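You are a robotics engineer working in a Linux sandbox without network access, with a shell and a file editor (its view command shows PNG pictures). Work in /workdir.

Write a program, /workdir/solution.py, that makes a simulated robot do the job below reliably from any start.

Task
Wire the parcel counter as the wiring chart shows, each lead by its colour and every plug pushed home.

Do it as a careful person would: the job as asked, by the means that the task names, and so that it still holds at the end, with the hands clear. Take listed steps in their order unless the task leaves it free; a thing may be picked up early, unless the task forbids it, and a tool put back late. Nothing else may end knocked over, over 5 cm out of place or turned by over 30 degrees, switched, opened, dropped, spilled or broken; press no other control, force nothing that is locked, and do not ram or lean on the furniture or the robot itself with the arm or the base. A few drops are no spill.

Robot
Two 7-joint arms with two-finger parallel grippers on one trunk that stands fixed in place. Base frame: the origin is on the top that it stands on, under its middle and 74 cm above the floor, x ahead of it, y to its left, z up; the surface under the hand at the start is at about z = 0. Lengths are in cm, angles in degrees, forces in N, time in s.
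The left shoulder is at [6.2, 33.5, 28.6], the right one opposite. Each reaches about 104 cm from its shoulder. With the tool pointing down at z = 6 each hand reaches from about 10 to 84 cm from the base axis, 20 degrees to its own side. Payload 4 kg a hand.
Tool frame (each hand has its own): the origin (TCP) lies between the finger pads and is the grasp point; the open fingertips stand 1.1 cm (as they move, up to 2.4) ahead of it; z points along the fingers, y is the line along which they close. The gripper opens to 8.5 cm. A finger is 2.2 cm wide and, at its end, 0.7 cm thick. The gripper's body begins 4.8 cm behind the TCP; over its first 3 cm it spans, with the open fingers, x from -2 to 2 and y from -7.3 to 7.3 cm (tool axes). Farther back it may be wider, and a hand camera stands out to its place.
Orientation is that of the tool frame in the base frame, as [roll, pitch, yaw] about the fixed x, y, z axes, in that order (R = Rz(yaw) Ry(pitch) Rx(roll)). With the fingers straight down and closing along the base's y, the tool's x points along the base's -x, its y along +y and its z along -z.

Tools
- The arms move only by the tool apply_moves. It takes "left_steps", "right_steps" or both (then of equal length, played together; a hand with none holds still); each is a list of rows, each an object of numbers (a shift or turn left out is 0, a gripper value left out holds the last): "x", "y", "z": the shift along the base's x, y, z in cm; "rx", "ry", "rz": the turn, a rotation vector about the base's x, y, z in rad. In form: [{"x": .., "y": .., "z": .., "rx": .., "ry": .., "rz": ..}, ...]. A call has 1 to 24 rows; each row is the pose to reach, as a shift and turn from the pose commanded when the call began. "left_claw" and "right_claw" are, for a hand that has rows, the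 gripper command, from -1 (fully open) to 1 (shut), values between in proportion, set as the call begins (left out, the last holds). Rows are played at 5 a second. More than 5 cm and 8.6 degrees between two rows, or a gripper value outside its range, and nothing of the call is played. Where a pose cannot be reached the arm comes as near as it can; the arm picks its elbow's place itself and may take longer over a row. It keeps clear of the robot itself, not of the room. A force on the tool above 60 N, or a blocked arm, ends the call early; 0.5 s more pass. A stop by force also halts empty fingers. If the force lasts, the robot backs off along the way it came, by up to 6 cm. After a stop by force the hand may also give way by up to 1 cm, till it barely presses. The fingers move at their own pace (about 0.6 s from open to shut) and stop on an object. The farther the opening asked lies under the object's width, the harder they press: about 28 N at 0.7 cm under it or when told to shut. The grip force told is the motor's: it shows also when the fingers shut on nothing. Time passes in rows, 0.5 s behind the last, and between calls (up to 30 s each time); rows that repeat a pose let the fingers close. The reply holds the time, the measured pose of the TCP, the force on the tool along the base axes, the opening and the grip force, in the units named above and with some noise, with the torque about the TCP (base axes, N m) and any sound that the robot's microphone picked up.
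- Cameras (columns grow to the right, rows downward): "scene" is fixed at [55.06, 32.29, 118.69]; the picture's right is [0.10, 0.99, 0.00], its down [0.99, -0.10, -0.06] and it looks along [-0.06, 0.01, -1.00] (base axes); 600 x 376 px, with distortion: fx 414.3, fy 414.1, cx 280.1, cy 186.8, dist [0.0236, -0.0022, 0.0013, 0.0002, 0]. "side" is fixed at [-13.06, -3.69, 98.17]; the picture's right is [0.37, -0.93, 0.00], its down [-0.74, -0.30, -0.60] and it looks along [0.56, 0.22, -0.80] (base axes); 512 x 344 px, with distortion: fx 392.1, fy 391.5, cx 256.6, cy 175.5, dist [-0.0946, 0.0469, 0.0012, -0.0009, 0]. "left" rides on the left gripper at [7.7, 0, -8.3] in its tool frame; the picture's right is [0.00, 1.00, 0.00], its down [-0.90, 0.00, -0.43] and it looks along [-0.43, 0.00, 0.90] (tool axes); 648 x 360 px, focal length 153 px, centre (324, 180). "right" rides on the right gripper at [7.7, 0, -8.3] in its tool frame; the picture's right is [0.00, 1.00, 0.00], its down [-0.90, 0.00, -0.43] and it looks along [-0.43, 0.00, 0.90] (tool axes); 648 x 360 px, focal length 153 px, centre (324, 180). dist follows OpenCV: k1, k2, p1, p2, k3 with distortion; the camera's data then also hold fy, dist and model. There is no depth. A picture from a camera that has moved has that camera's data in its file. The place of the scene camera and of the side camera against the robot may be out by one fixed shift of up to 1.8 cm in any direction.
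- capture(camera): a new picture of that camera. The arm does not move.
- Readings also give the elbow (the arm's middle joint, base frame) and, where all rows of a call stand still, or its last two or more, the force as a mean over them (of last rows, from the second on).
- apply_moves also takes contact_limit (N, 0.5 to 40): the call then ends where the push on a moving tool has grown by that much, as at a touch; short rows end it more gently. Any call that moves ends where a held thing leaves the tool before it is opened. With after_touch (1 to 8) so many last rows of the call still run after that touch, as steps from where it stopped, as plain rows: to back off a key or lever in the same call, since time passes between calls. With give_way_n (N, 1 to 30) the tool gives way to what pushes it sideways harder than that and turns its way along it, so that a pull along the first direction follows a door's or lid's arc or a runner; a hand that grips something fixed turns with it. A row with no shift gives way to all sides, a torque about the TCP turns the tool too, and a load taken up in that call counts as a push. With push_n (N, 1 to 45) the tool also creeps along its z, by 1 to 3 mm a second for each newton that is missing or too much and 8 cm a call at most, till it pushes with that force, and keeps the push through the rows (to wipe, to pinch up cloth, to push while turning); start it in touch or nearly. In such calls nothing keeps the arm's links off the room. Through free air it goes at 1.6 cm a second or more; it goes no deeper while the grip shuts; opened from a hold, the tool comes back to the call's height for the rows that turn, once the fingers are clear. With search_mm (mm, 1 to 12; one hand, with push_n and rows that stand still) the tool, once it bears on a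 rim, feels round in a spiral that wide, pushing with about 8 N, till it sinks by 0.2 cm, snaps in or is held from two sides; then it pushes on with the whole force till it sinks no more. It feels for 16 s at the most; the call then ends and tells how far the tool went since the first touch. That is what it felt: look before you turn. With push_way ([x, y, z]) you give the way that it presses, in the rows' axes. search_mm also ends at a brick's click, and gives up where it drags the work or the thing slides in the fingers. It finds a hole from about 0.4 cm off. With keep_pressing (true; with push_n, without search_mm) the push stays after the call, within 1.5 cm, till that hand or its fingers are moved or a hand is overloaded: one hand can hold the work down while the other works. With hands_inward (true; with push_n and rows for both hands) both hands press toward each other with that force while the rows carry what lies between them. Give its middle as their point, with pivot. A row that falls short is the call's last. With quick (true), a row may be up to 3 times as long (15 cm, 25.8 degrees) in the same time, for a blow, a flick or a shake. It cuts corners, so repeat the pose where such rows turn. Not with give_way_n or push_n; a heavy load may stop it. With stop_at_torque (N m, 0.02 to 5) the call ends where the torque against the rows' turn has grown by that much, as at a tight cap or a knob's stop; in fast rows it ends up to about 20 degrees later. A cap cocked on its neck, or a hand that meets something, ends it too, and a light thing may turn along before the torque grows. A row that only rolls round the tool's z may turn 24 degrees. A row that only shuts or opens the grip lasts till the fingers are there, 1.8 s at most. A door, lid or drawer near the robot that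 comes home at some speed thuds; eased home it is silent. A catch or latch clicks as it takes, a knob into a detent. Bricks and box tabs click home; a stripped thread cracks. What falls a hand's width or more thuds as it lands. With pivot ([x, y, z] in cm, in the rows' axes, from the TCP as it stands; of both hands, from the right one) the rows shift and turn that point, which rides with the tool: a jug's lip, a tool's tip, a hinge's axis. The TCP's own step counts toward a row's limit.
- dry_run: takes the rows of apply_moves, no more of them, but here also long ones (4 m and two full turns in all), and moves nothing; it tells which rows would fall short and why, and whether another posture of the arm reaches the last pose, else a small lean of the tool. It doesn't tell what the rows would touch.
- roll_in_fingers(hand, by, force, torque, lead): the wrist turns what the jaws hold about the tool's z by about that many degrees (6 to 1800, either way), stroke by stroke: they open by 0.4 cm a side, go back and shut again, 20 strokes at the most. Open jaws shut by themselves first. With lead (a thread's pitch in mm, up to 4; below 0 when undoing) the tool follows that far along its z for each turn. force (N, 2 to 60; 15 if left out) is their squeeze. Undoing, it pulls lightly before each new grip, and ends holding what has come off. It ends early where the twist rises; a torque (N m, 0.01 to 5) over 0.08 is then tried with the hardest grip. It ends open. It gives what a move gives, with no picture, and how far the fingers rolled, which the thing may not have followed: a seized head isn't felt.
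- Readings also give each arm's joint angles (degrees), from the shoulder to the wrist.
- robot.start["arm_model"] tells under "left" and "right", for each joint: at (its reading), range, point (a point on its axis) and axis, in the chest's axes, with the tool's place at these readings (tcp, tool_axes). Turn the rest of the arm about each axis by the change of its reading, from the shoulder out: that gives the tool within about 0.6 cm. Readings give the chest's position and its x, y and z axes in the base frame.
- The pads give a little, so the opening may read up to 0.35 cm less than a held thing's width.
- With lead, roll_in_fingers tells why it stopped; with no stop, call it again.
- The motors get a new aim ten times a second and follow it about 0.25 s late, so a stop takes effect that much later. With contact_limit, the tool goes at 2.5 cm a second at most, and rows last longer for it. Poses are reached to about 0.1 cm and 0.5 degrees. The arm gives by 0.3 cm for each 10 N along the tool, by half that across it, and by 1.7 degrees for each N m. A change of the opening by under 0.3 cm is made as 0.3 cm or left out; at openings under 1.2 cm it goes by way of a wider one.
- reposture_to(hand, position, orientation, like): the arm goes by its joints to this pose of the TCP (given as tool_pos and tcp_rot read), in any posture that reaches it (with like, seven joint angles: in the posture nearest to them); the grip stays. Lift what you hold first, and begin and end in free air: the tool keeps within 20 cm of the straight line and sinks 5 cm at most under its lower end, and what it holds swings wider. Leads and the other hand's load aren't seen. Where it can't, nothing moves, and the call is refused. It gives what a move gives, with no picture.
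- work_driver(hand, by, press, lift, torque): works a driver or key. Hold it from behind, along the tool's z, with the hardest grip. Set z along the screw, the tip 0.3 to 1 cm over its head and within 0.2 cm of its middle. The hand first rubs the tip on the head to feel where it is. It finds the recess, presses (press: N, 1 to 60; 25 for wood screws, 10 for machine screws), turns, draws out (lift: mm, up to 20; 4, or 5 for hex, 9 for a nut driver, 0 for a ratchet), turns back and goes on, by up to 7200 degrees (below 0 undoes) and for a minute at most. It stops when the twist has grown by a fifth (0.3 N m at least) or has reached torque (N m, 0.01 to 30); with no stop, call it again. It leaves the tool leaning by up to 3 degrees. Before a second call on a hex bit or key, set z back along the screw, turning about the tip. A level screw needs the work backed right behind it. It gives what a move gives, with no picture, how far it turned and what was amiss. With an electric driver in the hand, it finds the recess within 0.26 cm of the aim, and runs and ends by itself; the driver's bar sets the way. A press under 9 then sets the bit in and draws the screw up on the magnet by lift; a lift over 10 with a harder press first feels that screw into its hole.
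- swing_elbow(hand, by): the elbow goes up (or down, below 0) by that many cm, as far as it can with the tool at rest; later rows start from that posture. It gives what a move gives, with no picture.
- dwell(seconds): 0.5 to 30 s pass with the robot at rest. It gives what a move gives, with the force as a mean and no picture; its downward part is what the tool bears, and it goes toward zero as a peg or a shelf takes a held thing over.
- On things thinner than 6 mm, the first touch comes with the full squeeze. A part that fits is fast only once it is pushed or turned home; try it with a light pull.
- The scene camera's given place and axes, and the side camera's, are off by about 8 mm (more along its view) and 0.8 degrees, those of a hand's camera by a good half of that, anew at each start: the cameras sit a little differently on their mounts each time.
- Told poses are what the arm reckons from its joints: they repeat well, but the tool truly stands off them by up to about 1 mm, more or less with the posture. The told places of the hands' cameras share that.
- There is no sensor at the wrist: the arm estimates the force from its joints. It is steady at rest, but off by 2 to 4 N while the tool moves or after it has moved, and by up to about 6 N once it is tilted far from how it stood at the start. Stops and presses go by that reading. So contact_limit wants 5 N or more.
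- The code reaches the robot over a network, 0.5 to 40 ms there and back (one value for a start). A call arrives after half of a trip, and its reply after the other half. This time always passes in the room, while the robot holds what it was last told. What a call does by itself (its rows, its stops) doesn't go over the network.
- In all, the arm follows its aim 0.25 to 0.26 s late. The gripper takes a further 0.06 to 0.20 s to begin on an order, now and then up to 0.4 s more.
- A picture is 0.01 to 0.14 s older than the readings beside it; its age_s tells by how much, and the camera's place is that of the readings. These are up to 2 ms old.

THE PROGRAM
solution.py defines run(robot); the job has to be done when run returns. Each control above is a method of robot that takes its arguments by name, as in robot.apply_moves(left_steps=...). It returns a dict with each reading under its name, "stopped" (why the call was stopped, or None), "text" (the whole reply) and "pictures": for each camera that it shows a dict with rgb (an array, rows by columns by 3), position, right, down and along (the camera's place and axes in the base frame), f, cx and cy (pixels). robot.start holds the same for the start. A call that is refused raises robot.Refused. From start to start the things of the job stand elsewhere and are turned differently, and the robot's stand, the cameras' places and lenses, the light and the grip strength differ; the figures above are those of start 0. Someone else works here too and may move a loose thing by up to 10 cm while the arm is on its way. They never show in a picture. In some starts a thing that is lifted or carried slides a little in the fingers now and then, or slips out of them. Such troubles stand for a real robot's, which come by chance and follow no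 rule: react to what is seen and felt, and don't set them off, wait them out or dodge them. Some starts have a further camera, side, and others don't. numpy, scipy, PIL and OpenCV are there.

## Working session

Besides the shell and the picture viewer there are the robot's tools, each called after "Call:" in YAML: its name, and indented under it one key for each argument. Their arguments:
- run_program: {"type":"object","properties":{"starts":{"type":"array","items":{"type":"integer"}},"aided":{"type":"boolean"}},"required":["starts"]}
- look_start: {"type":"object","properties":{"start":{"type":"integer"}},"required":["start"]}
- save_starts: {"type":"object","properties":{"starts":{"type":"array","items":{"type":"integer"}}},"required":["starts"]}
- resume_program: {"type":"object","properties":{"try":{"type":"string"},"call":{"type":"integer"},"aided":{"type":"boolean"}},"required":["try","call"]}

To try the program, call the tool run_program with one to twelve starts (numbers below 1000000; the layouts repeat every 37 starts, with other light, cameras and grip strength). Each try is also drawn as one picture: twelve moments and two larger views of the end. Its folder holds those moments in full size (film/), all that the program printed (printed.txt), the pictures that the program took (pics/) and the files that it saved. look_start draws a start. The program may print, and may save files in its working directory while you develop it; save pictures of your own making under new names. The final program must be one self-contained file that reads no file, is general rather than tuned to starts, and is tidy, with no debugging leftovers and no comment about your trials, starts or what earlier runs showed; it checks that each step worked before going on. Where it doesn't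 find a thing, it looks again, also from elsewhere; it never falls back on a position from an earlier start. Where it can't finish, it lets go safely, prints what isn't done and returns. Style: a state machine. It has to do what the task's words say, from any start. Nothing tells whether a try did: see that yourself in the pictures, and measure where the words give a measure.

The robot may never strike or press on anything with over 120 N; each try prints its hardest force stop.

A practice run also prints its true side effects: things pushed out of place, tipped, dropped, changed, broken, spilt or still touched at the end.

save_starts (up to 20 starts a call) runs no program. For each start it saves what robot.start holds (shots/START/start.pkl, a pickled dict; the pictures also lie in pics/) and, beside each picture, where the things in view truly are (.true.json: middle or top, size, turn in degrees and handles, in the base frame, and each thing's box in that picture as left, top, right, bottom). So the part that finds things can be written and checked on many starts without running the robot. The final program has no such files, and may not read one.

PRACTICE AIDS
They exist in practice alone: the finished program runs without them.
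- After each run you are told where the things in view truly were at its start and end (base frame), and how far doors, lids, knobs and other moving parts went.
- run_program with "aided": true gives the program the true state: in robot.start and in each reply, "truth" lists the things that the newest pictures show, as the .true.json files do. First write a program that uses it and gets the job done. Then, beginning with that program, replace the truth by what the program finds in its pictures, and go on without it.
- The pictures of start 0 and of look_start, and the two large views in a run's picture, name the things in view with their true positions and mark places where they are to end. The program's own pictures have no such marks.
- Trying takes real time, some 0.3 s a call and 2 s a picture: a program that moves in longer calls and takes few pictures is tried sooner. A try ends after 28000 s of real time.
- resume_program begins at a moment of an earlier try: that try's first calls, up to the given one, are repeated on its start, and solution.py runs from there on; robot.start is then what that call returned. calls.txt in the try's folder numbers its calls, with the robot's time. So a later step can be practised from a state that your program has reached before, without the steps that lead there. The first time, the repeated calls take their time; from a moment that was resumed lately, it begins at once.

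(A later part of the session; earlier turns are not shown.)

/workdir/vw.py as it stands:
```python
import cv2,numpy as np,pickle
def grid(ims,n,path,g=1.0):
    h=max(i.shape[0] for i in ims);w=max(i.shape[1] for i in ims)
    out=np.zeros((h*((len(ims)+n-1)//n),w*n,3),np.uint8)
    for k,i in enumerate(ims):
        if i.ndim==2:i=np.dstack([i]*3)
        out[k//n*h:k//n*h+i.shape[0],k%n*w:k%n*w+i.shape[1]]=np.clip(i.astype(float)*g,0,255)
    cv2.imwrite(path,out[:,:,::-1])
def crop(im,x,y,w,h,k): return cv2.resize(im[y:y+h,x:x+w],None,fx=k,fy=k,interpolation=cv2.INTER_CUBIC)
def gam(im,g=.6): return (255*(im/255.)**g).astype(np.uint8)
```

Call:
run_program:
  starts: [2061,2031,2009,2033,2030,2001,2055,2062]
  aided: true

```text
start 2061: the program ran to its end; ended at 335 s after 290 calls; force stops 0; side effects: none; picture: runs/028_start2061/film.png
truly, at the start (base frame, cm): yellow lead middle [58.4, 63.4, 0.4]; yellow plug middle [69.5, 62.4, 0.6], turned -110.0 degrees; yellow plug middle [67.0, 57.4, 0.6], turned -109.0 degrees; red lead middle [51.5, 53.6, 0.4]; red plug middle [61.8, 51.1, 0.7], turned -121.0 degrees; red plug middle [59.5, 45.9, 0.7], turned -122.0 degrees; green lead middle [41.5, 39.4, 0.4]; green plug middle [52.3, 38.4, 0.6], turned -111.0 degrees; green plug middle [50.3, 33.1, 0.6], turned -111.0 degrees; blue lead middle [36.4, 35.1, 0.3]; blue plug middle [44.6, 27.8, 0.7], turned -146.0 degrees; blue plug middle [40.0, 24.7, 0.7], turned -146.0 degrees; orange lead middle [17.4, 22.9, 0.3]; orange plug middle [26.3, 16.3, 0.7], turned -141.0 degrees; orange plug middle [21.9, 12.8, 0.7], turned -141.0 degrees
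truly, at the end (base frame, cm): yellow lead middle [64.2, 49.1, 1.2]; yellow plug middle [79.3, 50.8, 3.0], turned -135.0 degrees; yellow plug middle [62.9, 34.4, 3.0], turned -135.0 degrees; red lead middle [59.5, 45.0, 1.4]; red plug middle [73.2, 44.6, 3.0], turned -135.0 degrees; red plug middle [59.2, 30.7, 3.0], turned -135.0 degrees; green lead middle [54.3, 39.1, 1.3]; green plug middle [69.2, 40.7, 3.0], turned -135.0 degrees; green plug middle [55.6, 27.1, 3.0], turned -135.0 degrees; blue lead middle [42.2, 28.0, 1.3]; blue plug middle [52.0, 23.2, 3.0], turned -135.0 degrees; blue plug middle [45.3, 16.5, 3.0], turned -135.0 degrees; orange lead middle [29.8, 16.0, 1.3]; orange plug middle [40.8, 12.0, 3.0], turned -135.0 degrees; orange plug middle [33.5, 4.7, 3.0], turned -135.0 degrees
2 notes; [290] Every plug is home. (755 s real)

start 2031: the program ran to its end; ended at 343 s after 317 calls; force stops 0; side effects: none; picture: runs/028_start2031/film.png
truly, at the start (base frame, cm): yellow lead middle [66.8, 70.5, 0.3]; yellow plug middle [73.3, 61.8, 0.6], turned -158.0 degrees; yellow plug middle [68.1, 59.8, 0.6], turned -158.0 degrees; red lead middle [50.6, 55.5, 0.3]; red plug middle [58.8, 48.4, 0.7], turned -146.0 degrees; red plug middle [54.2, 45.3, 0.7], turned -146.0 degrees; green lead middle [45.8, 45.1, 0.3]; green plug middle [53.3, 36.6, 0.6], turned -164.0 degrees; green plug middle [47.9, 35.1, 0.6], turned -164.0 degrees; blue lead middle [32.3, 24.9, 0.3]; blue plug middle [40.4, 17.5, 0.7], turned -147.0 degrees; blue plug middle [35.7, 14.5, 0.7], turned -147.0 degrees; orange lead middle [18.7, 18.9, 0.3]; orange plug middle [27.6, 12.5, 0.7], turned -140.0 degrees; orange plug middle [23.3, 8.9, 0.7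], turned -140.0 degrees
truly, at the end (base frame, cm): yellow lead middle [64.2, 49.2, 1.5]; yellow plug middle [79.3, 50.8, 3.0], turned -135.0 degrees; yellow plug middle [62.9, 34.4, 3.0], turned -135.0 degrees; red lead middle [59.4, 44.9, 1.2]; red plug middle [73.2, 44.6, 3.0], turned -135.0 degrees; red plug middle [59.2, 30.7, 3.0], turned -136.0 degrees; green lead middle [54.6, 40.0, 1.4]; green plug middle [69.2, 40.7, 3.0], turned -135.0 degrees; green plug middle [55.6, 27.1, 3.0], turned -135.0 degrees; blue lead middle [41.4, 27.6, 1.3]; blue plug middle [52.0, 23.2, 3.0], turned -135.0 degrees; blue plug middle [45.3, 16.5, 3.0], turned -135.0 degrees; orange lead middle [29.8, 16.0, 1.3]; orange plug middle [40.8, 12.0, 3.0], turned -135.0 degrees; orange plug middle [33.5, 4.7, 3.0], turned -135.0 degrees
3 notes; [317] Every plug is home. (742 s real)

start 2009: the program ran to its end; ended at 374 s after 333 calls; force stops 0; side effects: none; picture: runs/028_start2009/film.png
truly, at the start (base frame, cm): yellow lead middle [63.9, 67.3, 0.3]; yellow plug middle [72.3, 60.5, 0.6], turned -144.0 degrees; yellow plug middle [67.8, 57.2, 0.6], turned -144.0 degrees; red lead middle [59.5, 55.3, 0.3]; red plug middle [67.0, 47.4, 0.7], turned -152.0 degrees; red plug middle [62.1, 44.8, 0.7], turned -152.0 degrees; green lead middle [47.6, 44.9, 0.3]; green plug middle [53.1, 35.6, 0.6], turned -164.0 degrees; green plug middle [47.8, 34.1, 0.6], turned -164.0 degrees; blue lead middle [31.1, 23.1, 0.3]; blue plug middle [41.7, 20.0, 0.7], turned -121.0 degrees; blue plug middle [38.8, 15.2, 0.7], turned -121.0 degrees; orange lead middle [15.6, 10.5, 0.3]; orange plug middle [26.5, 12.0, 0.7], turned -97.0 degrees; orange plug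 middle [25.9, 6.5, 0.7], turned -97.0 degrees
truly, at the end (base frame, cm): yellow lead middle [64.5, 49.4, 1.5]; yellow plug middle [79.3, 50.8, 3.0], turned -135.0 degrees; yellow plug middle [62.9, 34.4, 3.0], turned -135.0 degrees; red lead middle [59.3, 44.8, 1.2]; red plug middle [73.2, 44.6, 3.0], turned -135.0 degrees; red plug middle [59.2, 30.7, 3.0], turned -135.0 degrees; green lead middle [55.3, 40.8, 1.4]; green plug middle [69.2, 40.7, 3.0], turned -135.0 degrees; green plug middle [55.6, 27.1, 3.0], turned -136.0 degrees; blue lead middle [41.5, 27.6, 1.3]; blue plug middle [52.0, 23.2, 3.0], turned -135.0 degrees; blue plug middle [45.3, 16.5, 3.0], turned -135.0 degrees; orange lead middle [29.8, 16.0, 1.3]; orange plug middle [40.8, 12.0, 3.0], turned -135.0 degrees; orange plug middle [33.5, 4.7, 3.0], turned -135.0 degrees
3 notes; [333] Every plug is home. (770 s real)

start 2033: the program ran to its end; ended at 829 s after 722 calls; force stops 0; side effects: none; picture: runs/028_start2033/film.png
truly, at the start (base frame, cm): yellow lead middle [70.0, 61.1, 0.3]; yellow plug middle [75.9, 52.0, 0.6], turned -162.0 degrees; yellow plug middle [70.5, 50.3, 0.6], turned -162.0 degrees; red lead middle [47.7, 46.8, 0.3]; red plug middle [58.2, 44.5, 0.7], turned -116.0 degrees; red plug middle [55.8, 39.6, 0.7], turned -121.0 degrees; green lead middle [40.4, 38.3, 0.4]; green plug middle [51.3, 35.3, 0.6], turned -118.0 degrees; green plug middle [47.8, 30.9, 0.6], turned -120.0 degrees; blue lead middle [34.6, 26.3, 0.3]; blue plug middle [42.4, 18.3, 0.7], turned -148.0 degrees; blue plug middle [37.5, 15.8, 0.7], turned -151.0 degrees; orange lead middle [21.5, 13.3, 0.3]; orange plug middle [32.5, 13.6, 0.7], turned -104.0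 degrees; orange plug middle [31.2, 8.1, 0.7], turned -104.0 degrees
truly, at the end (base frame, cm): yellow lead middle [64.5, 49.4, 1.3]; yellow plug middle [79.3, 50.8, 3.0], turned -135.0 degrees; yellow plug middle [62.9, 34.4, 3.0], turned -135.0 degrees; red lead middle [61.0, 44.4, 1.8]; red plug middle [73.2, 44.6, 3.0], turned -135.0 degrees; red plug middle [59.2, 30.7, 3.0], turned 147.0 degrees; green lead middle [54.1, 38.1, 2.0]; green plug middle [69.2, 40.7, 3.0], turned -134.0 degrees; green plug middle [55.6, 27.1, 3.0], turned -135.0 degrees; blue lead middle [41.4, 27.5, 1.3]; blue plug middle [52.0, 23.2, 3.0], turned -135.0 degrees; blue plug middle [45.3, 16.5, 3.0], turned -135.0 degrees; orange lead middle [29.4, 15.6, 1.3]; orange plug middle [40.8, 12.0, 3.0], turned -135.0 degrees; orange plug middle [33.5, 4.7, 3.0], turned -135.0 degrees
33 notes; [722] Not done, no plug is home in: printer DATA (1452 s real)

start 2030: the program ran to its end; ended at 607 s after 569 calls; force stops 0; side effects: none; picture: runs/028_start2030/film.png
truly, at the start (base frame, cm): yellow lead middle [68.6, 69.2, 0.3]; yellow plug middle [73.4, 59.5, 0.6], turned -169.0 degrees; yellow plug middle [67.9, 58.4, 0.6], turned -169.0 degrees; red lead middle [54.0, 45.7, 0.4]; red plug middle [63.3, 40.1, 0.7], turned -136.0 degrees; red plug middle [59.2, 36.2, 0.7], turned -138.0 degrees; green lead middle [46.2, 37.9, 0.4]; green plug middle [56.1, 32.9, 0.6], turned -131.0 degrees; green plug middle [51.9, 28.9, 0.6], turned -132.0 degrees; blue lead middle [36.6, 31.7, 0.4]; blue plug middle [41.0, 21.7, 0.7], turned -171.0 degrees; blue plug middle [35.5, 20.7, 0.7], turned -172.0 degrees; orange lead middle [15.3, 9.9, 0.3]; orange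 plug middle [26.3, 9.8, 0.7], turned -106.0 degrees; orange plug middle [24.8, 4.4, 0.7], turned -105.0 degrees
truly, at the end (base frame, cm): yellow lead middle [64.3, 49.2, 1.3]; yellow plug middle [79.3, 50.8, 3.0], turned -135.0 degrees; yellow plug middle [62.9, 34.4, 3.0], turned -135.0 degrees; red lead middle [57.9, 42.9, 1.3]; red plug middle [73.2, 44.6, 3.0], turned -135.0 degrees; red plug middle [59.2, 30.7, 3.0], turned -135.0 degrees; green lead middle [55.6, 40.8, 1.2]; green plug middle [69.2, 40.7, 3.0], turned -135.0 degrees; green plug middle [55.6, 27.1, 3.0], turned -135.0 degrees; blue lead middle [44.0, 29.2, 1.3]; blue plug middle [52.0, 23.3, 3.0], turned -136.0 degrees; blue plug middle [45.3, 16.5, 3.0], turned -135.0 degrees; orange lead middle [29.7, 15.9, 1.1]; orange plug middle [40.7, 12.0, 3.0], turned -135.0 degrees; orange plug middle [33.5, 4.7, 3.0], turned -135.0 degrees
24 notes; [569] Every plug is home. (1177 s real)

start 2001: the program ran to its end; ended at 433 s after 367 calls; force stops 0; side effects: none; picture: runs/028_start2001/film.png
truly, at the start (base frame, cm): yellow lead middle [67.3, 67.7, 0.3]; yellow plug middle [76.3, 61.8, 0.6], turned -138.0 degrees; yellow plug middle [72.2, 58.1, 0.6], turned -138.0 degrees; red lead middle [57.5, 52.0, 0.3]; red plug middle [67.4, 47.7, 0.7], turned -128.0 degrees; red plug middle [63.9, 43.3, 0.7], turned -128.0 degrees; green lead middle [40.0, 36.0, 0.3]; green plug middle [50.6, 34.0, 0.6], turned -116.0 degrees; green plug middle [48.2, 28.9, 0.6], turned -116.0 degrees; blue lead middle [28.7, 22.6, 0.3]; blue plug middle [40.0, 20.1, 0.7], turned -114.0 degrees; blue plug middle [37.7, 15.0, 0.7], turned -114.0 degrees; orange lead middle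 [20.2, 26.7, 0.3]; orange plug middle [29.5, 20.8, 0.7], turned -137.0 degrees; orange plug middle [25.4, 17.0, 0.7], turned -137.0 degrees
truly, at the end (base frame, cm): yellow lead middle [64.1, 49.1, 1.4]; yellow plug middle [79.3, 50.8, 3.0], turned -135.0 degrees; yellow plug middle [62.9, 34.4, 3.0], turned -135.0 degrees; red lead middle [59.2, 44.6, 1.2]; red plug middle [73.2, 44.6, 3.0], turned -135.0 degrees; red plug middle [59.2, 30.7, 3.0], turned -135.0 degrees; green lead middle [56.1, 41.6, 1.4]; green plug middle [69.2, 40.7, 3.0], turned -135.0 degrees; green plug middle [55.5, 27.1, 3.0], turned -135.0 degrees; blue lead middle [40.9, 27.9, 1.4]; blue plug middle [52.0, 23.2, 3.0], turned -135.0 degrees; blue plug middle [45.3, 16.5, 3.0], turned -135.0 degrees; orange lead middle [29.6, 15.8, 1.3]; orange plug middle [40.8, 12.0, 3.0], turned -135.0 degrees; orange plug middle [33.5, 4.7, 3.0], turned -135.0 degrees
5 notes; [367] Every plug is home. (909 s real)

start 2055: the program ran to its end; ended at 354 s after 314 calls; force stops 0; side effects: none; picture: runs/028_start2055/film.png
truly, at the start (base frame, cm): yellow lead middle [65.7, 70.3, 0.3]; yellow plug middle [74.1, 63.4, 0.6], turned -144.0 degrees; yellow plug middle [69.5, 60.1, 0.6], turned -144.0 degrees; red lead middle [61.1, 59.1, 0.3]; red plug middle [68.7, 50.9, 0.7], turned -159.0 degrees; red plug middle [63.5, 48.9, 0.7], turned -159.0 degrees; green lead middle [49.1, 43.0, 0.3]; green plug middle [55.6, 34.4, 0.6], turned -158.0 degrees; green plug middle [50.4, 32.3, 0.6], turned -158.0 degrees; blue lead middle [38.6, 30.9, 0.3]; blue plug middle [44.0, 21.4, 0.7], turned -165.0 degrees; blue plug middle [38.6, 19.9, 0.7], turned -165.0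 degrees; orange lead middle [24.5, 19.9, 0.3]; orange plug middle [33.5, 13.5, 0.7], turned -140.0 degrees; orange plug middle [29.1, 10.0, 0.7], turned -140.0 degrees
truly, at the end (base frame, cm): yellow lead middle [67.7, 52.6, 1.4]; yellow plug middle [82.9, 54.4, 3.0], turned -135.0 degrees; yellow plug middle [66.5, 38.0, 3.0], turned -135.0 degrees; red lead middle [62.4, 47.8, 1.2]; red plug middle [76.7, 48.2, 3.0], turned -135.0 degrees; red plug middle [62.8, 34.3, 3.0], turned -135.0 degrees; green lead middle [59.0, 44.5, 1.4]; green plug middle [72.7, 44.2, 3.0], turned -135.0 degrees; green plug middle [59.1, 30.6, 3.0], turned -135.0 degrees; blue lead middle [44.5, 30.7, 1.3]; blue plug middle [55.6, 26.8, 3.0], turned -135.0 degrees; blue plug middle [48.8, 20.0, 3.0], turned -135.0 degrees; orange lead middle [33.3, 19.5, 1.3]; orange plug middle [44.3, 15.5, 3.0], turned -135.0 degrees; orange plug middle [37.0, 8.2, 3.0], turned -135.0 degrees
3 notes; [314] Every plug is home. (816 s real)

start 2062: the program ran to its end; ended at 305 s after 281 calls; force stops 0; side effects: none; picture: runs/028_start2062/film.png
truly, at the start (base frame, cm): yellow lead middle [68.0, 63.9, 0.3]; yellow plug middle [75.4, 56.0, 0.6], turned -152.0 degrees; yellow plug middle [70.5, 53.3, 0.6], turned -152.0 degrees; red lead middle [55.2, 55.4, 0.3]; red plug middle [65.2, 51.3, 0.7], turned -126.0 degrees; red plug middle [62.0, 46.7, 0.7], turned -128.0 degrees; green lead middle [47.6, 44.9, 0.3]; green plug middle [58.2, 42.0, 0.6], turned -118.0 degrees; green plug middle [55.2, 37.3, 0.6], turned -122.0 degrees; blue lead middle [41.7, 33.7, 0.3]; blue plug middle [51.2, 28.2, 0.7], turned -134.0 degrees; blue plug middle [47.3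, 24.2, 0.7], turned -134.0 degrees; orange lead middle [22.5, 16.2, 0.3]; orange plug middle [31.4, 9.7, 0.7], turned -141.0 degrees; orange plug middle [27.0, 6.2, 0.7], turned -141.0 degrees
truly, at the end (base frame, cm): yellow lead middle [64.3, 49.2, 1.4]; yellow plug middle [79.3, 50.8, 3.0], turned -135.0 degrees; yellow plug middle [62.9, 34.4, 3.0], turned -135.0 degrees; red lead middle [59.1, 44.6, 1.3]; red plug middle [73.2, 44.6, 3.0], turned -135.0 degrees; red plug middle [59.2, 30.7, 3.0], turned -135.0 degrees; green lead middle [55.3, 40.8, 1.3]; green plug middle [69.2, 40.7, 3.0], turned -135.0 degrees; green plug middle [55.6, 27.1, 3.0], turned -135.0 degrees; blue lead middle [41.0, 27.2, 1.3]; blue plug middle [52.0, 23.2, 3.0], turned -135.0 degrees; blue plug middle [45.3, 16.5, 3.0], turned -135.0 degrees; orange lead middle [29.9, 16.0, 1.3]; orange plug middle [40.8, 12.0, 3.0], turned -135.0 degrees; orange plug middle [33.5, 4.7, 3.0], turned -135.0 degrees
1 notes; [281] Every plug is home. (732 s real)
```

```bash
cd /workdir && ls && wc -l src/*.py && python3 lg.py 028_2033 | head -150
```

```text
all.txt
base_dev.py
cal2.py
cal6.pkl
core.py
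counters.pkl
e1.py
ed.py
exp1.py
fin.py
final_a.py
geo.py
head_dev.py
lg.py
m1.txt
m2.txt
mall.sh
mf.py
mk.sh
mock.py
mounts.pkl
mounts2.pkl
pfit.py
pics
plotlay.py
probe_room.py
rowfind.py
rs.py
runs
seq.py
sh.py
shots
sock.py
solution.py
src
src_b
start0
t1.py
t10.py
t11.py
t12.py
t13.py
t14.py
t15.py
t16.py
t17.py
t18.py
t19.py
t2.py
t20.py
t21.py
t22.py
t23.py
t24.py
t25.py
t26.py
t27.py
t28.py
t29.py
t3.py
t30.py
t31.py
t32.py
t33.py
t34.py
t35.py
t36.py
t37.py
t38.py
t39.py
t4.py
t40.py
t41.py
t42.py
t43.py
t44.py
t5.py
t6.py
t7.py
t8.py
t9.py
tr.py
v
vw.py
  156 src/1_base.py
  484 src/2_vision.py
  371 src/3_arm.py
  619 src/4_job.py
   44 src/9_dev.py
 1674 total
== 028_2033
[96] ~shift_plug 5 aside
[185] ~shift_plug 5 
[241] ~shift_plug 1 aside
[274] grip_plug: stopped in row 7 (left hand): the force on the tool changed by as much as was asked; the commanded pose now lies on the
[282,658,674] The plug of printer DATA is not home.
[331,404,504] grip_plug: stopped in row 9 (left hand): the force on the tool changed by as much as was asked; the commanded pose now lies on the
[381,416,428,439,450..8] grip_plug: stopped in row 8 (left hand): the force on the tool changed by as much as was asked; the commanded pose now lies on the
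[391,480] ~rake_plug 4 
[393,527] rake_plug: stopped in row 8 (left hand): the force on the tool changed by as much as was asked; the commanded pose now lies on the
[463] ~shift_plug 2 
[525] ~rake_plug 2 
[577] ~shift_plug 4 
[600] No snap at terminal POWER.
[606] The plug of terminal POWER is not home.
[623,639] The plug of terminal SCALE is not home.
[632,648] No snap at terminal SCALE.
[667] No snap at printer DATA.
[722] Not done, no plug is home in: printer DATA
```

```bash
cd /workdir && cat src/4_job.py
```

```text
# ---------------------------------------------------------------- handling a plug

def grip_pose(plug_pose, along, tilt, floor):
    """The tool's pose with the pads' middle so far along a plug and their lowest edge at floor."""
    tool = tool_at(0, 0, 0, plug_pose.heading, tilt)
    height = floor - tool.apply(lattice((-PAD_HALF, PAD_HALF), 0, FINGERTIP))[:, 2].min()
    aim = plug_pose.apply((along, 0, 0))
    ahead = (aim[2] - height) / tool.R[2, 2]
    return tool.moved(*(aim - ahead * tool.R[:, 2]))


def hold_of(tool, plug_pose):
    """A plug's pose in the tool's frame once the fingers have centred it and squared it up."""
    seen = tool.inverse() * plug_pose
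    return Pose(seen.p * (1, 0, 1), turned("y", np.degrees(np.arctan2(-seen.R[2, 0], seen.R[0, 0]))))


def believed(view, expected, seen, across):
    """A held plug's pose: as seen, in so far as that is too far from the expected one to be a mistake."""
    middles = [pose.apply((-BODY_LENGTH / 2, 0, 0)) - view.camera.p for pose in (expected, seen.pose)]
    depths = np.linalg.norm(middles, axis=1)
    tip = np.degrees(expected.way_to(seen.pose)[1] @ expected.R[:, 1])
    if np.linalg.norm(np.cross(*middles)) / depths[0] > across or abs(depths[0] - depths[1]) > 0.8 or abs(tip) > 10:
        return seen.pose
    return expected if seen.kind.round else expected * Pose(R=turned("y", tip * ramp(abs(tip), 4, 10)))


def in_front_of(socket):
    """The pose of a held plug at which the hand's camera sees the socket over it."""
    return seat_of(socket).moved(x=-socket.kind.nose - 1.5, z=-0.3)


def carry_path(start, goal, turn_side):
    """The poses of a plug from where it lies to its goal; a half turn goes by turn_side."""
    heading = (start.heading - 45 * turn_side + 180) % 360 - 180 + 45 * turn_side
    lifted = start.raised_to(CARRY_HEIGHT)
    drawn_back = lifted.moved(x=min(-6 - lifted.p[0], 0))
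    above = goal.moved(x=min(-4 - goal.p[0], 0)).raised_to(CARRY_HEIGHT)
    halfway = level(*(drawn_back.p + above.p) / 2, heading / 2)
    return [lifted, drawn_back, halfway.moved(x=-abs(heading) / 45), above, goal]


def rake_path(plug, spot, swerve, tilt, turn):
    """The tool's poses for coming down beyond a plug and drawing it over the desk, roughly toward a spot."""
    way = (spot - centre_of(plug))[:2]
    frame = level(*centre_of(plug), np.degrees(np.arctan2(-way[1], -way[0])) + swerve)
    corners = plug.pose.apply(np.vstack([body_corners(plug.kind), (plug.kind.nose, 0, 0)]))
    beyond = frame.inverse().apply(corners)[:, 0].max() + 1.7 + abs(tilt) / 60
    start = grip_pose(frame * level(beyond, 0, 0, turn), 0, tilt, 0.3)
    return [start.moved(z=4), start, start.moved(*-frame.R[:, 0] * min(np.linalg.norm(way) + 1, 12))]


def cable_course(end, other_end):
    """Roughly how the first half of a lead runs, seen from above, with its plugs at these poses."""
    t = np.linspace(0, 1, 80)[:, None]
    for bulge in range(2, 40, 2):
        a, b = (pose.apply(lattice(-BODY_LENGTH - BOOT_LENGTH - np.array([0, bulge]), 0, 0))[:, :2]
                for pose in (end, other_end))
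        course = (1 - t) ** 3 * a[0] + 3 * t * (1 - t) ** 2 * a[1] + 3 * t ** 2 * (1 - t) * b[1] + t ** 3 * b[0]
        length = max(CABLE_LENGTH, np.linalg.norm(a[0] - b[0]) + 13)    # a far, loose end gets dragged nearer
        if np.linalg.norm(np.diff(course, axis=0), axis=1).sum() > length:
            break
    return np.vstack([end.p[:2], course[:len(t) // 2]])


def gap_between(line, other_line):
    """How near two lines of points come to each other, seen from above."""
    return np.linalg.norm(line[:, None, :2] - other_line[:, :2], axis=2).min()


def calibration_poses(y, size):
    """Poses that show one part of the desk with the wrist turned about each of its axes."""
    return [tool_at(x, y + size * aside, z, *(size * np.array(angles))) for x, aside, z, *angles in (
        (-6, 0, 18, 0, 0, 0), (-8, 8, 18, -40, 0, 0), (-6, 3, 21, -10, 0, 22), (-3, 0, 19, 0, 28, 0),
        (-6, -3, 21, 10, 0, -22), (-8, -8, 18, 40, 0, 0), (-12, 0, 18, 0, -15, 0), (-7, 5, 24, 25, 10, 0),
        (-7, -5, 15, -25, 10, 0))]


# ---------------------------------------------------------------- the job

TRIES_PER_SOCKET = 14
MOST_SETBACKS = 50


class Job:
    """The state machine: each state is a method that returns the next state, or None at the end."""

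    def __init__(self, robot):
        self.cell = Cell(robot)
        self.arm = self.cell.arms[0]
        self.surveyed = False
        self.wiring = {}            # socket: the colour that the chart gives it
        self.snapped = set()        # sockets into which a plug has been pushed all the way
        self.filled = {}            # of those, the ones whose plug was then seen home: how deep it seemed
        self.unchecked = set()      # sockets that have to be looked at before going on
        self.audited = True         # whether all were looked at since a lead was last handled
        self.tries = Counter()      # by socket or by the name of a step
        self.gripped = Counter()    # by socket: when its plug was last gripped
        self.socket = None          # the socket in work,
        self.plug = None            # the plug that is meant for it,
        self.other_end = None       # the pose of the other plug of its lead,
        self.views = []             # and the views that showed this plug, the widest first
        self.keep_off = None        # if the plug is only to be set aside: the cable course to keep it off
        self.nose_caught = False    # whether its nose would hook a cable if it were lifted where it lies
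        self.stroke = []            # the tool's poses for gripping or raking the plug
        self.after_grip = None      # the state that follows a good grip
        self.spot = None            # where to lay the plug if it has to be gripped afresh
        self.hold = None            # the held plug's pose in the tool's frame
        self.hold_seen = None       # and how the camera saw that pose
        self.seat = None            # the plug's pose when home, as seen from close by

    def run(self):
        state = self.locate_counter
        while state:
            try:
                state = state()
            except (Trouble, ValueError, cv2.error) as trouble:    # the last two: a fit that has no solution
                print(f"{state.__name__}: {trouble}")
                self.cell.setbacks += 1
                given_up = self.cell.setbacks > MOST_SETBACKS
                state = None if state == self.finish else self.finish if given_up else self.recover
        missing = [socket.name for socket in SOCKETS if socket not in self.filled]
        print("Not done, no plug is home in: " + ", ".join(missing) if missing else "Every plug is home.")

    def attempt(self, step):
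        """Count an attempt at a step; tells how many came before."""
        self.tries[step] += 1
        return self.tries[step] - 1

    def mate_of(self, socket):
        """The socket at the other end of the same lead."""
        return next(other for other in SOCKETS if other != socket and self.wiring[other] == self.wiring[socket])

    @property
    def own_side(self):
        """1 if the socket in work takes the left end of its lead, and -1 if it takes the right one."""
        return np.sign(self.socket.y - self.mate_of(self.socket).y)

    def arm_for(self, *ys):
        """The arm that best reaches these places along the row."""
        def strain(arm):
            x, y, _ = arm.shoulder
            return max(np.hypot(x + 8, y - place) for place in ys) + 100 * arm.beside_the_row - 6 * (arm is self.arm)
        return min(self.cell.arms, key=strain)

    def use(self, arm):
        """Work with this arm from now on; tells whether its camera is calibrated."""
        if arm is not self.arm:
            self.arm.make_way()
            self.arm = arm
        return arm.calibrated

    def next_step(self):
        if not self.arm.calibrated:
            return self.calibrate_camera
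        if not self.surveyed:
            return self.survey_sockets
        if not self.wiring:
            return self.read_chart
        if self.cell.popped:
            self.unchecked.update(self.filled)
            self.cell.popped = False
        if self.unchecked:
            self.socket = min(self.unchecked, key=lambda socket: abs(socket.y - self.arm.pose.p[1]))
            near = abs(self.socket.y - self.arm.pose.p[1]) < 2
            return self.check_socket if near or self.use(self.arm_for(self.socket.y)) else self.next_step
        return self.choose_plug

    # getting to know the place

    def locate_counter(self):
        pictures = list(self.cell.robot.start["pictures"].values())
        for turn in (40, -80, 0):
            counter = find_counter([View(picture, told_camera(picture)) for picture in pictures])
            if counter:
                self.cell.counter = counter
                self.arm = self.arm_for(SOCKETS[-1].y)
                self.arm.other.make_way()
                return self.next_step
            for arm in self.cell.arms:
                arm.play(steps_along([arm.pose, arm.pose * level(0, 0, 0, turn)]), contact_limit=10)
            pictures += [self.cell.robot.capture(camera=name)["pictures"][name] for name in ("scene", "left", "right")]
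        print("The counter was not found.")
        return None

    def calibrate_camera(self):
        """Find how this hand's camera truly sits, from views of the desk with the wrist turned."""
        attempt = self.attempt(("calibrate", self.arm.side))
        x, y, _ = self.arm.shoulder
        places = sorted(range(-24, 25, 6), key=lambda place: abs(np.hypot(x + 6, y - place) - 46) + abs(place) / 9)
        choices = [(place, size) for size in (1, 0.7) for place in places[attempt:attempt + 3]]
        plan = self.arm.plan([calibration_poses(*choice) for choice in choices])
        if attempt > 3 or not plan:
            print(f"The {self.arm.side} camera could not be calibrated.")
            return self.finish
        self.arm.begin(plan, FULL_GAP)
        views = []
        for pose in calibration_poses(*choices[plan.option]):
            self.arm.move(pose, rest=2)
            views.append(self.arm.look())
        error = mount_error(views, choices[plan.option][0])
        if error:
            self.arm.mount, self.arm.calibrated = self.arm.mount * error, True
        return self.next_step

    def survey_sockets(self):
        """Look along the devices' fronts and fix the counter's pose by its sockets."""
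        attempt = self.attempt("survey")
        views = []
        for y in np.arange(-26, 27, 10.4) + 2.5 * attempt:
            poses = [tool_at(-7, y, 9 + attempt, 0, tilt) for tilt in (28, 18, 8)]
            if np.linalg.norm((poses[0].p - self.arm.shoulder)[:2]) < 68 and self.arm.visit(poses, FULL_GAP):
                views.append(self.arm.look())
        error = counter_error(views) if views else None
        if error:
            self.cell.counter, self.surveyed = self.cell.counter * error, True
        elif attempt >= 2:
            print("The sockets were not found.")
            return self.finish
        return self.next_step

    def read_chart(self):
        arm_side = np.sign(self.arm.shoulder[1])
        for x, y, z in ((9, 4, 36), (12, 0, 32), (6, 10, 32), (12, -4, 38)):
            if self.arm.visit([tool_at(x, arm_side * y, z, 0, tilt) for tilt in (45, 35)], FULL_GAP):
                self.wiring = chart_colours(self.arm.look())
                if self.wiring:
                    return self.next_step
        print("The chart could not be read.")
        return self.finish

    # picking a plug

    def choose_plug(self):
        """Look over the desk and pick the plug that is best taken next."""
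        wanted = [socket for socket in SOCKETS if socket not in self.filled and self.tries[socket] < TRIES_PER_SOCKET]
        if not wanted:
            return self.audit
        y = min(wanted[-1].y + 12, np.mean([wanted[-1].y, self.mate_of(wanted[-1]).y]) + 6)
        if not self.use(self.arm_for(y)):
            return self.next_step
        scatter = min(3 * self.tries["search", wanted[-1]], 6)
        for count, place in enumerate(((-8, 0, 20), (-8, 14, 20), (-8, -14, 20), (-16, 0, 28), (-5, 0, 14))):
            x, aside, z = place + scatter * self.arm.chance.uniform((-2, -1, 0), (0, 1, 0))
            poses = [tool_at(x, np.clip(y + aside, -28, 28) * part, z, 0, tilt)
                     for part in (1, 0.7, 0.4) for tilt in (0, 15)]
            if self.arm.visit(poses, 3):
                self.views = [self.arm.look()]
                plugs = self.match_plugs(wanted, 0.3 if scatter else 0.5)
                if self.pick_from(plugs, wanted, whole_leads=count < 3):
                    ready = self.use(self.arm_for(self.plug.pose.p[1], self.socket.y))
                    return self.inspect_plug if ready else self.next_step
        print(f"No loose {self.wiring[wanted[-1]]} plug was found for {wanted[-1].name}.")
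        self.tries[wanted[-1]] += 1 + self.attempt(("search", wanted[-1]))
        self.unchecked |= {wanted[-1], self.mate_of(wanted[-1])}
        return self.next_step

    def match_plugs(self, wanted, least_fit):
        """The loose plugs in view, by the sockets that they are meant for."""
        plugs = {}
        for colour in dict.fromkeys(self.wiring[socket] for socket in wanted):
            free = [socket for socket in SOCKETS if self.wiring[socket] == colour and socket not in self.filled]
            ends = loose_plugs(self.views[0], colour, free[0].kind, self.filled, least_fit)[:len(free)]
            if len(ends) == 1:
                free.sort(key=lambda socket: abs(socket.y - ends[0].pose.p[1]))
            leftward = sum(end.pose.R[:, 1] for end in ends) + np.array([0, 1, 0])
            plugs.update(zip(free, sorted(ends, key=lambda end: -centre_of(end) @ leftward)))
        return plugs

    def harm(self, socket, other, victim, ends):
        """How much wiring a socket now would hinder the victim, the loose plug of another: from 0 to 1."""
        mate = self.mate_of(socket)
        course = cable_course(seat_of(socket), ends[mate])
        buried = ramp(gap_between(course, centre_of(victim)[None]), 5.5, 1.5) ** 2
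        if other == mate:
            return buried
        may_be_on_top = self.gripped[other] >= max(self.gripped[socket], self.gripped[mate])
        dragged = may_be_on_top and rests_on(self.views[0], victim, self.wiring[socket])
        lead = np.vstack([course, cable_course(ends[mate], seat_of(socket))])
        goes_under = gap_between(lead, cable_course(victim.pose, ends[self.mate_of(other)])) < 0.8
        carried_over = gap_between(lead, np.linspace(centre_of(victim), (-4, other.y, 0), 40)) < 0.8
        tautness = ramp(abs(socket.y - mate.y), 15, 26)    # a taut lead that is hooked pulls its plugs out
        return max(buried, 0.6 * dragged, tautness * (goes_under and carried_over))
< truncated lines 284-335 >
...ables.items()}
        failures = self.tries["grip", self.socket]
        if self.lies_under_loose_lead() and not self.attempt(("put off", self.socket)):
            self.tries[self.socket] += 2
            return self.choose_plug
        self.nose_caught = cables[0.0] > 0
        spots = self.free_spots(nearby=cables[anywhere[0]] > 0.8)
        self.spot = level(*spots[0]).moved(x=BODY_LENGTH / 2)
        grips = [grip_pose(plug.pose, along, tilt, floors[along]) for along, tilt in GRIPS
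                 if cables[along] < 0.8 or self.tries["shift", self.socket] >= 2]
        ready = self.keep_off is None and plug.kind == self.socket.kind and failures < 2
        if ready and self.go_to_grip(grips, self.path_to_socket, self.carry_plug):
            return self.grip_plug
        grips = [grip_pose(plug.pose, along + tilt / 45, tilt, floors[along])
                 for along in sorted(anywhere, key=lambda along: min(np.ceil(cables[along]), 2))
                 for tilt in (0, 15, -15, 30, -30)]
        if failures < 3 and self.go_to_grip(grips, self.path_to_desk, self.shift_plug):
            return self.grip_plug
        self.tries["grip", self.socket] = 0
        swerves = np.roll((0, 20, -20, 40, -40, 60, -60), -self.attempt("rake"))
        for turns in ((0, 20, -20), (90, -90, 60, -60)):
            if self.go_over([rake_path(plug, spots[0], *way) for way in product(swerves, (0, 15, 26, 35), turns)]):
                return self.rake_plug
        raise Trouble(f"no way was found to take the {plug.colour} plug")

    def lies_under_loose_lead(self):
        loose = {self.wiring[socket] for socket in SOCKETS if socket not in self.filled} - {self.plug.colour}
        return bool(loose) and max(cable_heights(self.views, self.plug, [GRIPS[0][0]], loose).values()) > 0.8

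    def free_spots(self, nearby):
        """Places on bare desk for the plug, near itself or near its socket; the best first."""
        view, middle = self.views[0], centre_of(self.plug)
        target = middle if nearby else (-9, self.socket.y)
        spots, room = desk_room(view, self.plug, target[1])

        def distance(points):
            return np.linalg.norm(spots[:, None, :2] - np.atleast_2d(points)[:, :2], axis=2).min(1)

        reach = distance(self.arm.shoulder)
        excesses = [reach - 68, 28 - reach, distance(seat_of(self.mate_of(self.socket)).p) - 27,
                    17 - distance(self.cell.counter.inverse().p), spots[:, 0] + 7, 3 - distance(middle),
                    3.5 - self.own_side * (spots[:, 1] - self.other_end.p[1])]
        if self.keep_off is not None:
            excesses.append(4.5 - distance(self.keep_off))
        ways = view.project(np.linspace(middle, spots, 60))
        beyond_a_cable = values_at(view.hidden_by_others(self.plug.colour), ways).max(0)
        merit = (np.minimum(room, 3.5) - distance(target) / (5 if nearby else 10) - 1.5 * beyond_a_cable
                 - np.maximum(excesses, 0).sum(0))
        return spots[np.argsort(-merit)]

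    def path_to_socket(self, start):
        return self.path_to(start, in_front_of(self.socket)) + [seat_of(self.socket)]

    def path_to_desk(self, start):
        return self.path_to(start, self.spot)

    def path_to(self, start, goal):
        if not self.nose_caught:
            return carry_path(start, goal, self.own_side)
        backed_out = start * Pose((-3.5, 0, 0.3))
        return [backed_out] + carry_path(backed_out, goal, self.own_side)

    def go_to_grip(self, grips, path_from, then):
        """Go over the first of these grips with which the plug can follow its path; tells if there is one."""
        self.after_grip = then
        holds = [hold_of(grip, self.plug.pose) for grip in grips]
        return self.go_over([[grip.moved(z=4), grip] + [pose * hold.inverse() for pose in path_from(grip * hold)]
                             for grip, hold in zip(grips, holds)])

    def go_over(self, strokes):
        """Go to where the first stroke that the arm can follow begins; tells whether there is one."""
        strokes = [stroke for stroke in strokes if all(map(hand_is_clear, stroke))]
        plan = self.arm.plan(strokes)
        if plan:
            self.stroke, self.audited = strokes[plan.option], False
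            self.arm.begin(plan)
        return bool(plan)

    def rake_plug(self):
        """Draw the plug over the desk to where it can be gripped."""
        self.arm.set_gap(0.8)
        self.arm.move(self.stroke[1], stride=0.5, contact_limit=9)
        self.arm.move(self.stroke[2], stride=0.7, contact_limit=9)
        self.arm.move(self.stroke[2].moved(z=5), stride=1.5)
        self.tries["rake"] = 0
        return self.next_step

    def grip_plug(self):
        plug = self.plug
        self.attempt(("grip", self.socket))
        self.arm.move(self.stroke[1], stride=0.5, contact_limit=9)
        if self.after_grip == self.shift_plug:
            self.arm.set_gap(plug.kind.width)    # lets cables slip out from between the fingers
        self.arm.set_gap(0)
        self.cell.expect_no_stop()
        if not self.arm.holds_something:
            raise Trouble(f"the fingers missed the {plug.colour} plug")
        self.gripped[self.socket] = self.cell.readings["t"]
        self.hold = hold_of(self.arm.pose, plug.pose)
        on_its_side = abs(self.arm.gap - plug.kind.height) < 0.08 and not plug.kind.round
        if self.after_grip == self.carry_plug and (on_its_side or self.tries["misfit", self.socket] >= 2):
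            return self.right_plug
        if self.after_grip != self.shift_plug:
            view = self.arm.look()
            seen = plug_in_hand(view, plug, view.tool * self.hold)
            too_wide = self.arm.gap - plug.kind.width
            if seen.fit < 0.3 or not -0.12 < too_wide < (0.6 if plug.kind.round else 0.12):
                raise Trouble(f"the {plug.colour} plug sits badly in the fingers (opening {self.arm.gap} cm)")
            self.hold_seen = view.tool.inverse() * seen.pose
            if seen.fit > 0.65:
                self.hold = hold_of(view.tool, believed(view, view.tool * self.hold, seen, 0.3))
        self.tries["grip", self.socket] = self.tries["push"] = 0
        return self.after_grip

    def right_plug(self):
        """Let go of a twisted plug just over the desk, so that its lead turns it the right way up."""
        self.tries["grip", self.socket] = self.tries["misfit", self.socket] = 0
        plug = self.arm.pose * self.hold
        self.take_along([plug.moved(z=3 - plug.p[2])])
        roll = (0, 40, -40)[self.attempt(("right", self.socket)) % 3]
        tipped = self.arm.pose * self.hold * Pose(R=turned("x", roll)) * self.hold.inverse()
        if roll and hand_is_clear(tipped) and self.arm.plan_straight(0, [tipped]).ease > 0.1:
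            self.arm.move(tipped)
        return self.let_go

    def take_along(self, poses, stride=2.0, **options):
        """Move the held plug through these poses of its own."""
        self.arm.move(*[pose * self.hold.inverse() for pose in poses], stride=stride, **options)
        if not self.arm.holds_something:
            raise Trouble("the plug slipped out of the fingers")

    def shift_plug(self):
        """Take the held plug to where it can be gripped properly."""
        self.attempt(("shift", self.socket))
        self.unchecked.discard(self.socket)
        self.take_along(self.path_to_desk(self.arm.pose * self.hold)[:-1])
        return self.lay_down if self.plug.kind == self.socket.kind else self.right_plug

    def lay_down(self):
        """Lower the held plug to the desk."""
        tool = self.arm.pose
        lowest = min(tool.apply(HAND)[:, 2].min(), (tool * self.hold).apply(body_corners(self.plug.kind))[:, 2].min())
        self.hold = None
        self.arm.play(steps_along([tool, tool.moved(z=min(0.15 - lowest, 0))], 0.6)[:24], contact_limit=6)
        return self.let_go

    def let_go(self):
        self.hold = None
        self.arm.set_gap(self.socket.kind.width + JAW_PLAY)
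        tool = self.arm.pose
        clear = tool.moved(z=2) * Pose((0, 0, -3.5))
        self.arm.move(tool.moved(z=2), clear, stride=1.5, rest=1)
        return self.next_step

    # plugging it in

    def carry_plug(self):
        self.take_along(self.path_to_socket(self.arm.pose * self.hold)[:-1], rest=1)
        return self.aim_plug

    def aim_plug(self):
        """See how the plug now sits in the fingers and where exactly the socket is, and line them up."""
        plug, socket, view = self.plug, self.socket, self.arm.look()
        expected = view.tool * self.hold_seen
        seen = plug_in_hand(view, plug, expected)
        if seen.fit < 0.3:
            return self.shift_plug
        slide = expected.inverse() * believed(view, expected, seen, 0.12 if seen.fit > 0.65 else 0.25)
        self.hold, self.hold_seen = self.hold * slide, self.hold_seen * slide
        point, score = SocketMatch(view, socket, 0.8).best_near(seat_of(socket).p, 0.5)
        self.seat = seat_of(socket)
        if score > 0.5:
            self.seat = self.seat.moved(y=point[1] - socket.y)
            self.hold = self.hold.moved(y=(view.tool.inverse() * seen.pose).p[1] - self.hold.p[1])
        if not hand_is_clear(self.seat.moved(x=-0.1) * self.hold.inverse()):
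            return self.shift_plug
        self.unchecked.add(socket)
        self.take_along([self.seat.moved(x=-plug.kind.nose - back) for back in (1.1, 0.5)], 0.4)
        return self.feel_for_socket if self.attempt("push") else self.push_plug

    def feel_for_socket(self):
        """The nose has missed the socket before: let the tool feel where it is."""
        self.arm.play([self.arm.pose] * 4, push_n=8, search_mm=4, push_way=self.cell.counter.R[:, 0].tolist())
        self.seat = level(0, *(self.arm.pose * self.hold).apply((self.plug.kind.nose, 0, 0))[1:])
        return self.judge_push if self.cell.heard("snap", "click") else self.push_plug

    def push_plug(self):
        """Ease the nose in, then push straight on, harder each time."""
        aim = self.cell.counter.inverse() * self.arm.aim
        lag = (aim.p - self.arm.pose.p) / 2
        start, home = aim.moved(*lag), (self.seat * self.hold.inverse()).moved(*lag)
        for depth, stride in ((0.3 - self.plug.kind.nose, 0.06), (0.7, 0.2), (1.3, 0.2), (1.9, 0.2)):
            end = home.moved(x=depth)
            force_left = float(PUSH_FORCE - ARM_STIFFNESS * max(start.p[0] - self.arm.pose.p[0], 0))
            if end.p[0] > start.p[0] and force_left >= 5:
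                steps = steps_along([start, end], stride)[:24]
                self.arm.play(steps, contact_limit=force_left)
                if self.cell.heard("snap", "click") or self.cell.readings["stopped"] or not self.arm.holds_something:
                    break
                start = steps[-1]
        return self.judge_push

    def judge_push(self):
        if self.cell.heard("snap", "click"):
            self.snapped.add(self.socket)
            return self.let_go
        print(f"No snap at {self.socket.name}.")
        entered = (self.arm.pose * self.hold).p[0] > 0.5 - self.plug.kind.nose
        return self.let_go if entered or not self.arm.holds_something else self.draw_back

    def draw_back(self):
        """Draw a plug that has not found its socket back, to try again."""
        front = in_front_of(self.socket) * self.hold.inverse()
        self.arm.play([self.arm.pose] * 2)
        self.arm.play(steps_along([self.arm.pose, front], 0.25) + [front], contact_limit=10)
        if self.cell.readings["stopped"] or not self.arm.holds_something:
            return self.let_go
        if self.tries["push"] < 2:
            return self.aim_plug
        self.attempt(("misfit", self.socket))
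        return self.shift_plug

    def check_socket(self):
        """See whether the socket has its plug, and whether that is home."""
        socket, self.plug = self.socket, None
        first_depth = self.filled.pop(socket, None)
        least_depth = -HOME_WITHIN if first_depth is None else min(first_depth, 0.05) - STAYS_WITHIN
        most_skew = MOST_SKEW * np.clip(self.tries["push again", socket], 1, 2)
        pushed_enough = socket in self.snapped or self.tries["push again", socket] >= 2
        for x, z, near_enough in ((-1.5, 10.5, 2), (-4, 9, 0)):
            poses = [tool_at(x - tilt / 20, socket.y, z, 0, tilt) for tilt in (8, 0, 20, 36)]
            there = np.linalg.norm(self.arm.pose.p - poses[0].p) < near_enough
            if there or self.arm.visit(poses, socket.kind.width + JAW_PLAY):
                plug = self.plug = plug_in_socket(self.arm.look(), self.wiring[socket], socket) or self.plug
                if plug and pushed_enough and plug.pose.p[0] > least_depth and abs(plug.pose.heading) < most_skew:
                    self.filled[socket] = plug.pose.p[0] if first_depth is None else first_depth
                    break
        self.unchecked.discard(socket)
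        if socket in self.filled:
            return self.next_step
        print(f"The plug of {socket.name} is not home.")
        self.snapped.discard(socket)
        if not self.plug:
            self.tries["push again", socket] = 0
        return self.grip_in_socket if self.plug and self.attempt(socket) < TRIES_PER_SOCKET else self.next_step

    def grip_in_socket(self):
        """Go to take hold of a plug that hangs in its socket, to straighten it and push it home."""
        self.attempt(("push again", self.socket))
        self.unchecked.add(self.socket)
        self.seat = seat_of(self.socket)
        self.spot = level(-7, self.socket.y, self.plug.kind.height / 2)
        tail_aside = abs(self.plug.pose.apply((-BODY_LENGTH, 0, 0))[1] - self.socket.y)
        self.arm.set_gap(self.plug.kind.width + JAW_PLAY + min(2 * tail_aside, 2.4))
        self.plug = self.plug._replace(pose=self.seat.moved(x=self.plug.pose.p[0]))
        grips = [grip_pose(self.plug.pose, along, tilt, SOCKET_HEIGHT - 0.8) for along, tilt in GRIPS]
        if not self.go_to_grip(grips, lambda start: [self.seat], self.push_plug):
            raise Trouble(f"no grip was found for the plug in {self.socket.name}")
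        return self.grip_plug

    # ending, well or not

    def audit(self):
        """With all leads laid, see once more that each plug is still home."""
        if self.audited:
            return self.finish
        self.unchecked, self.audited = set(self.filled), True
        return self.next_step

    def recover(self):
        """After trouble: put down what is held, get clear and go on."""
        if self.hold and self.arm.holds_something:
            return self.lay_down
        return self.let_go if self.hold or self.socket and self.arm.pose.p[2] < 7 else self.next_step

    def finish(self):
        if self.hold:
            self.lay_down()
            self.let_go()
        self.arm.visit(self.arm.free_air_near(tool_at(-8, 0, 0)) + self.arm.free_air_near(self.arm.pose))
        return None


def run(robot):
    Job(robot).run()
```

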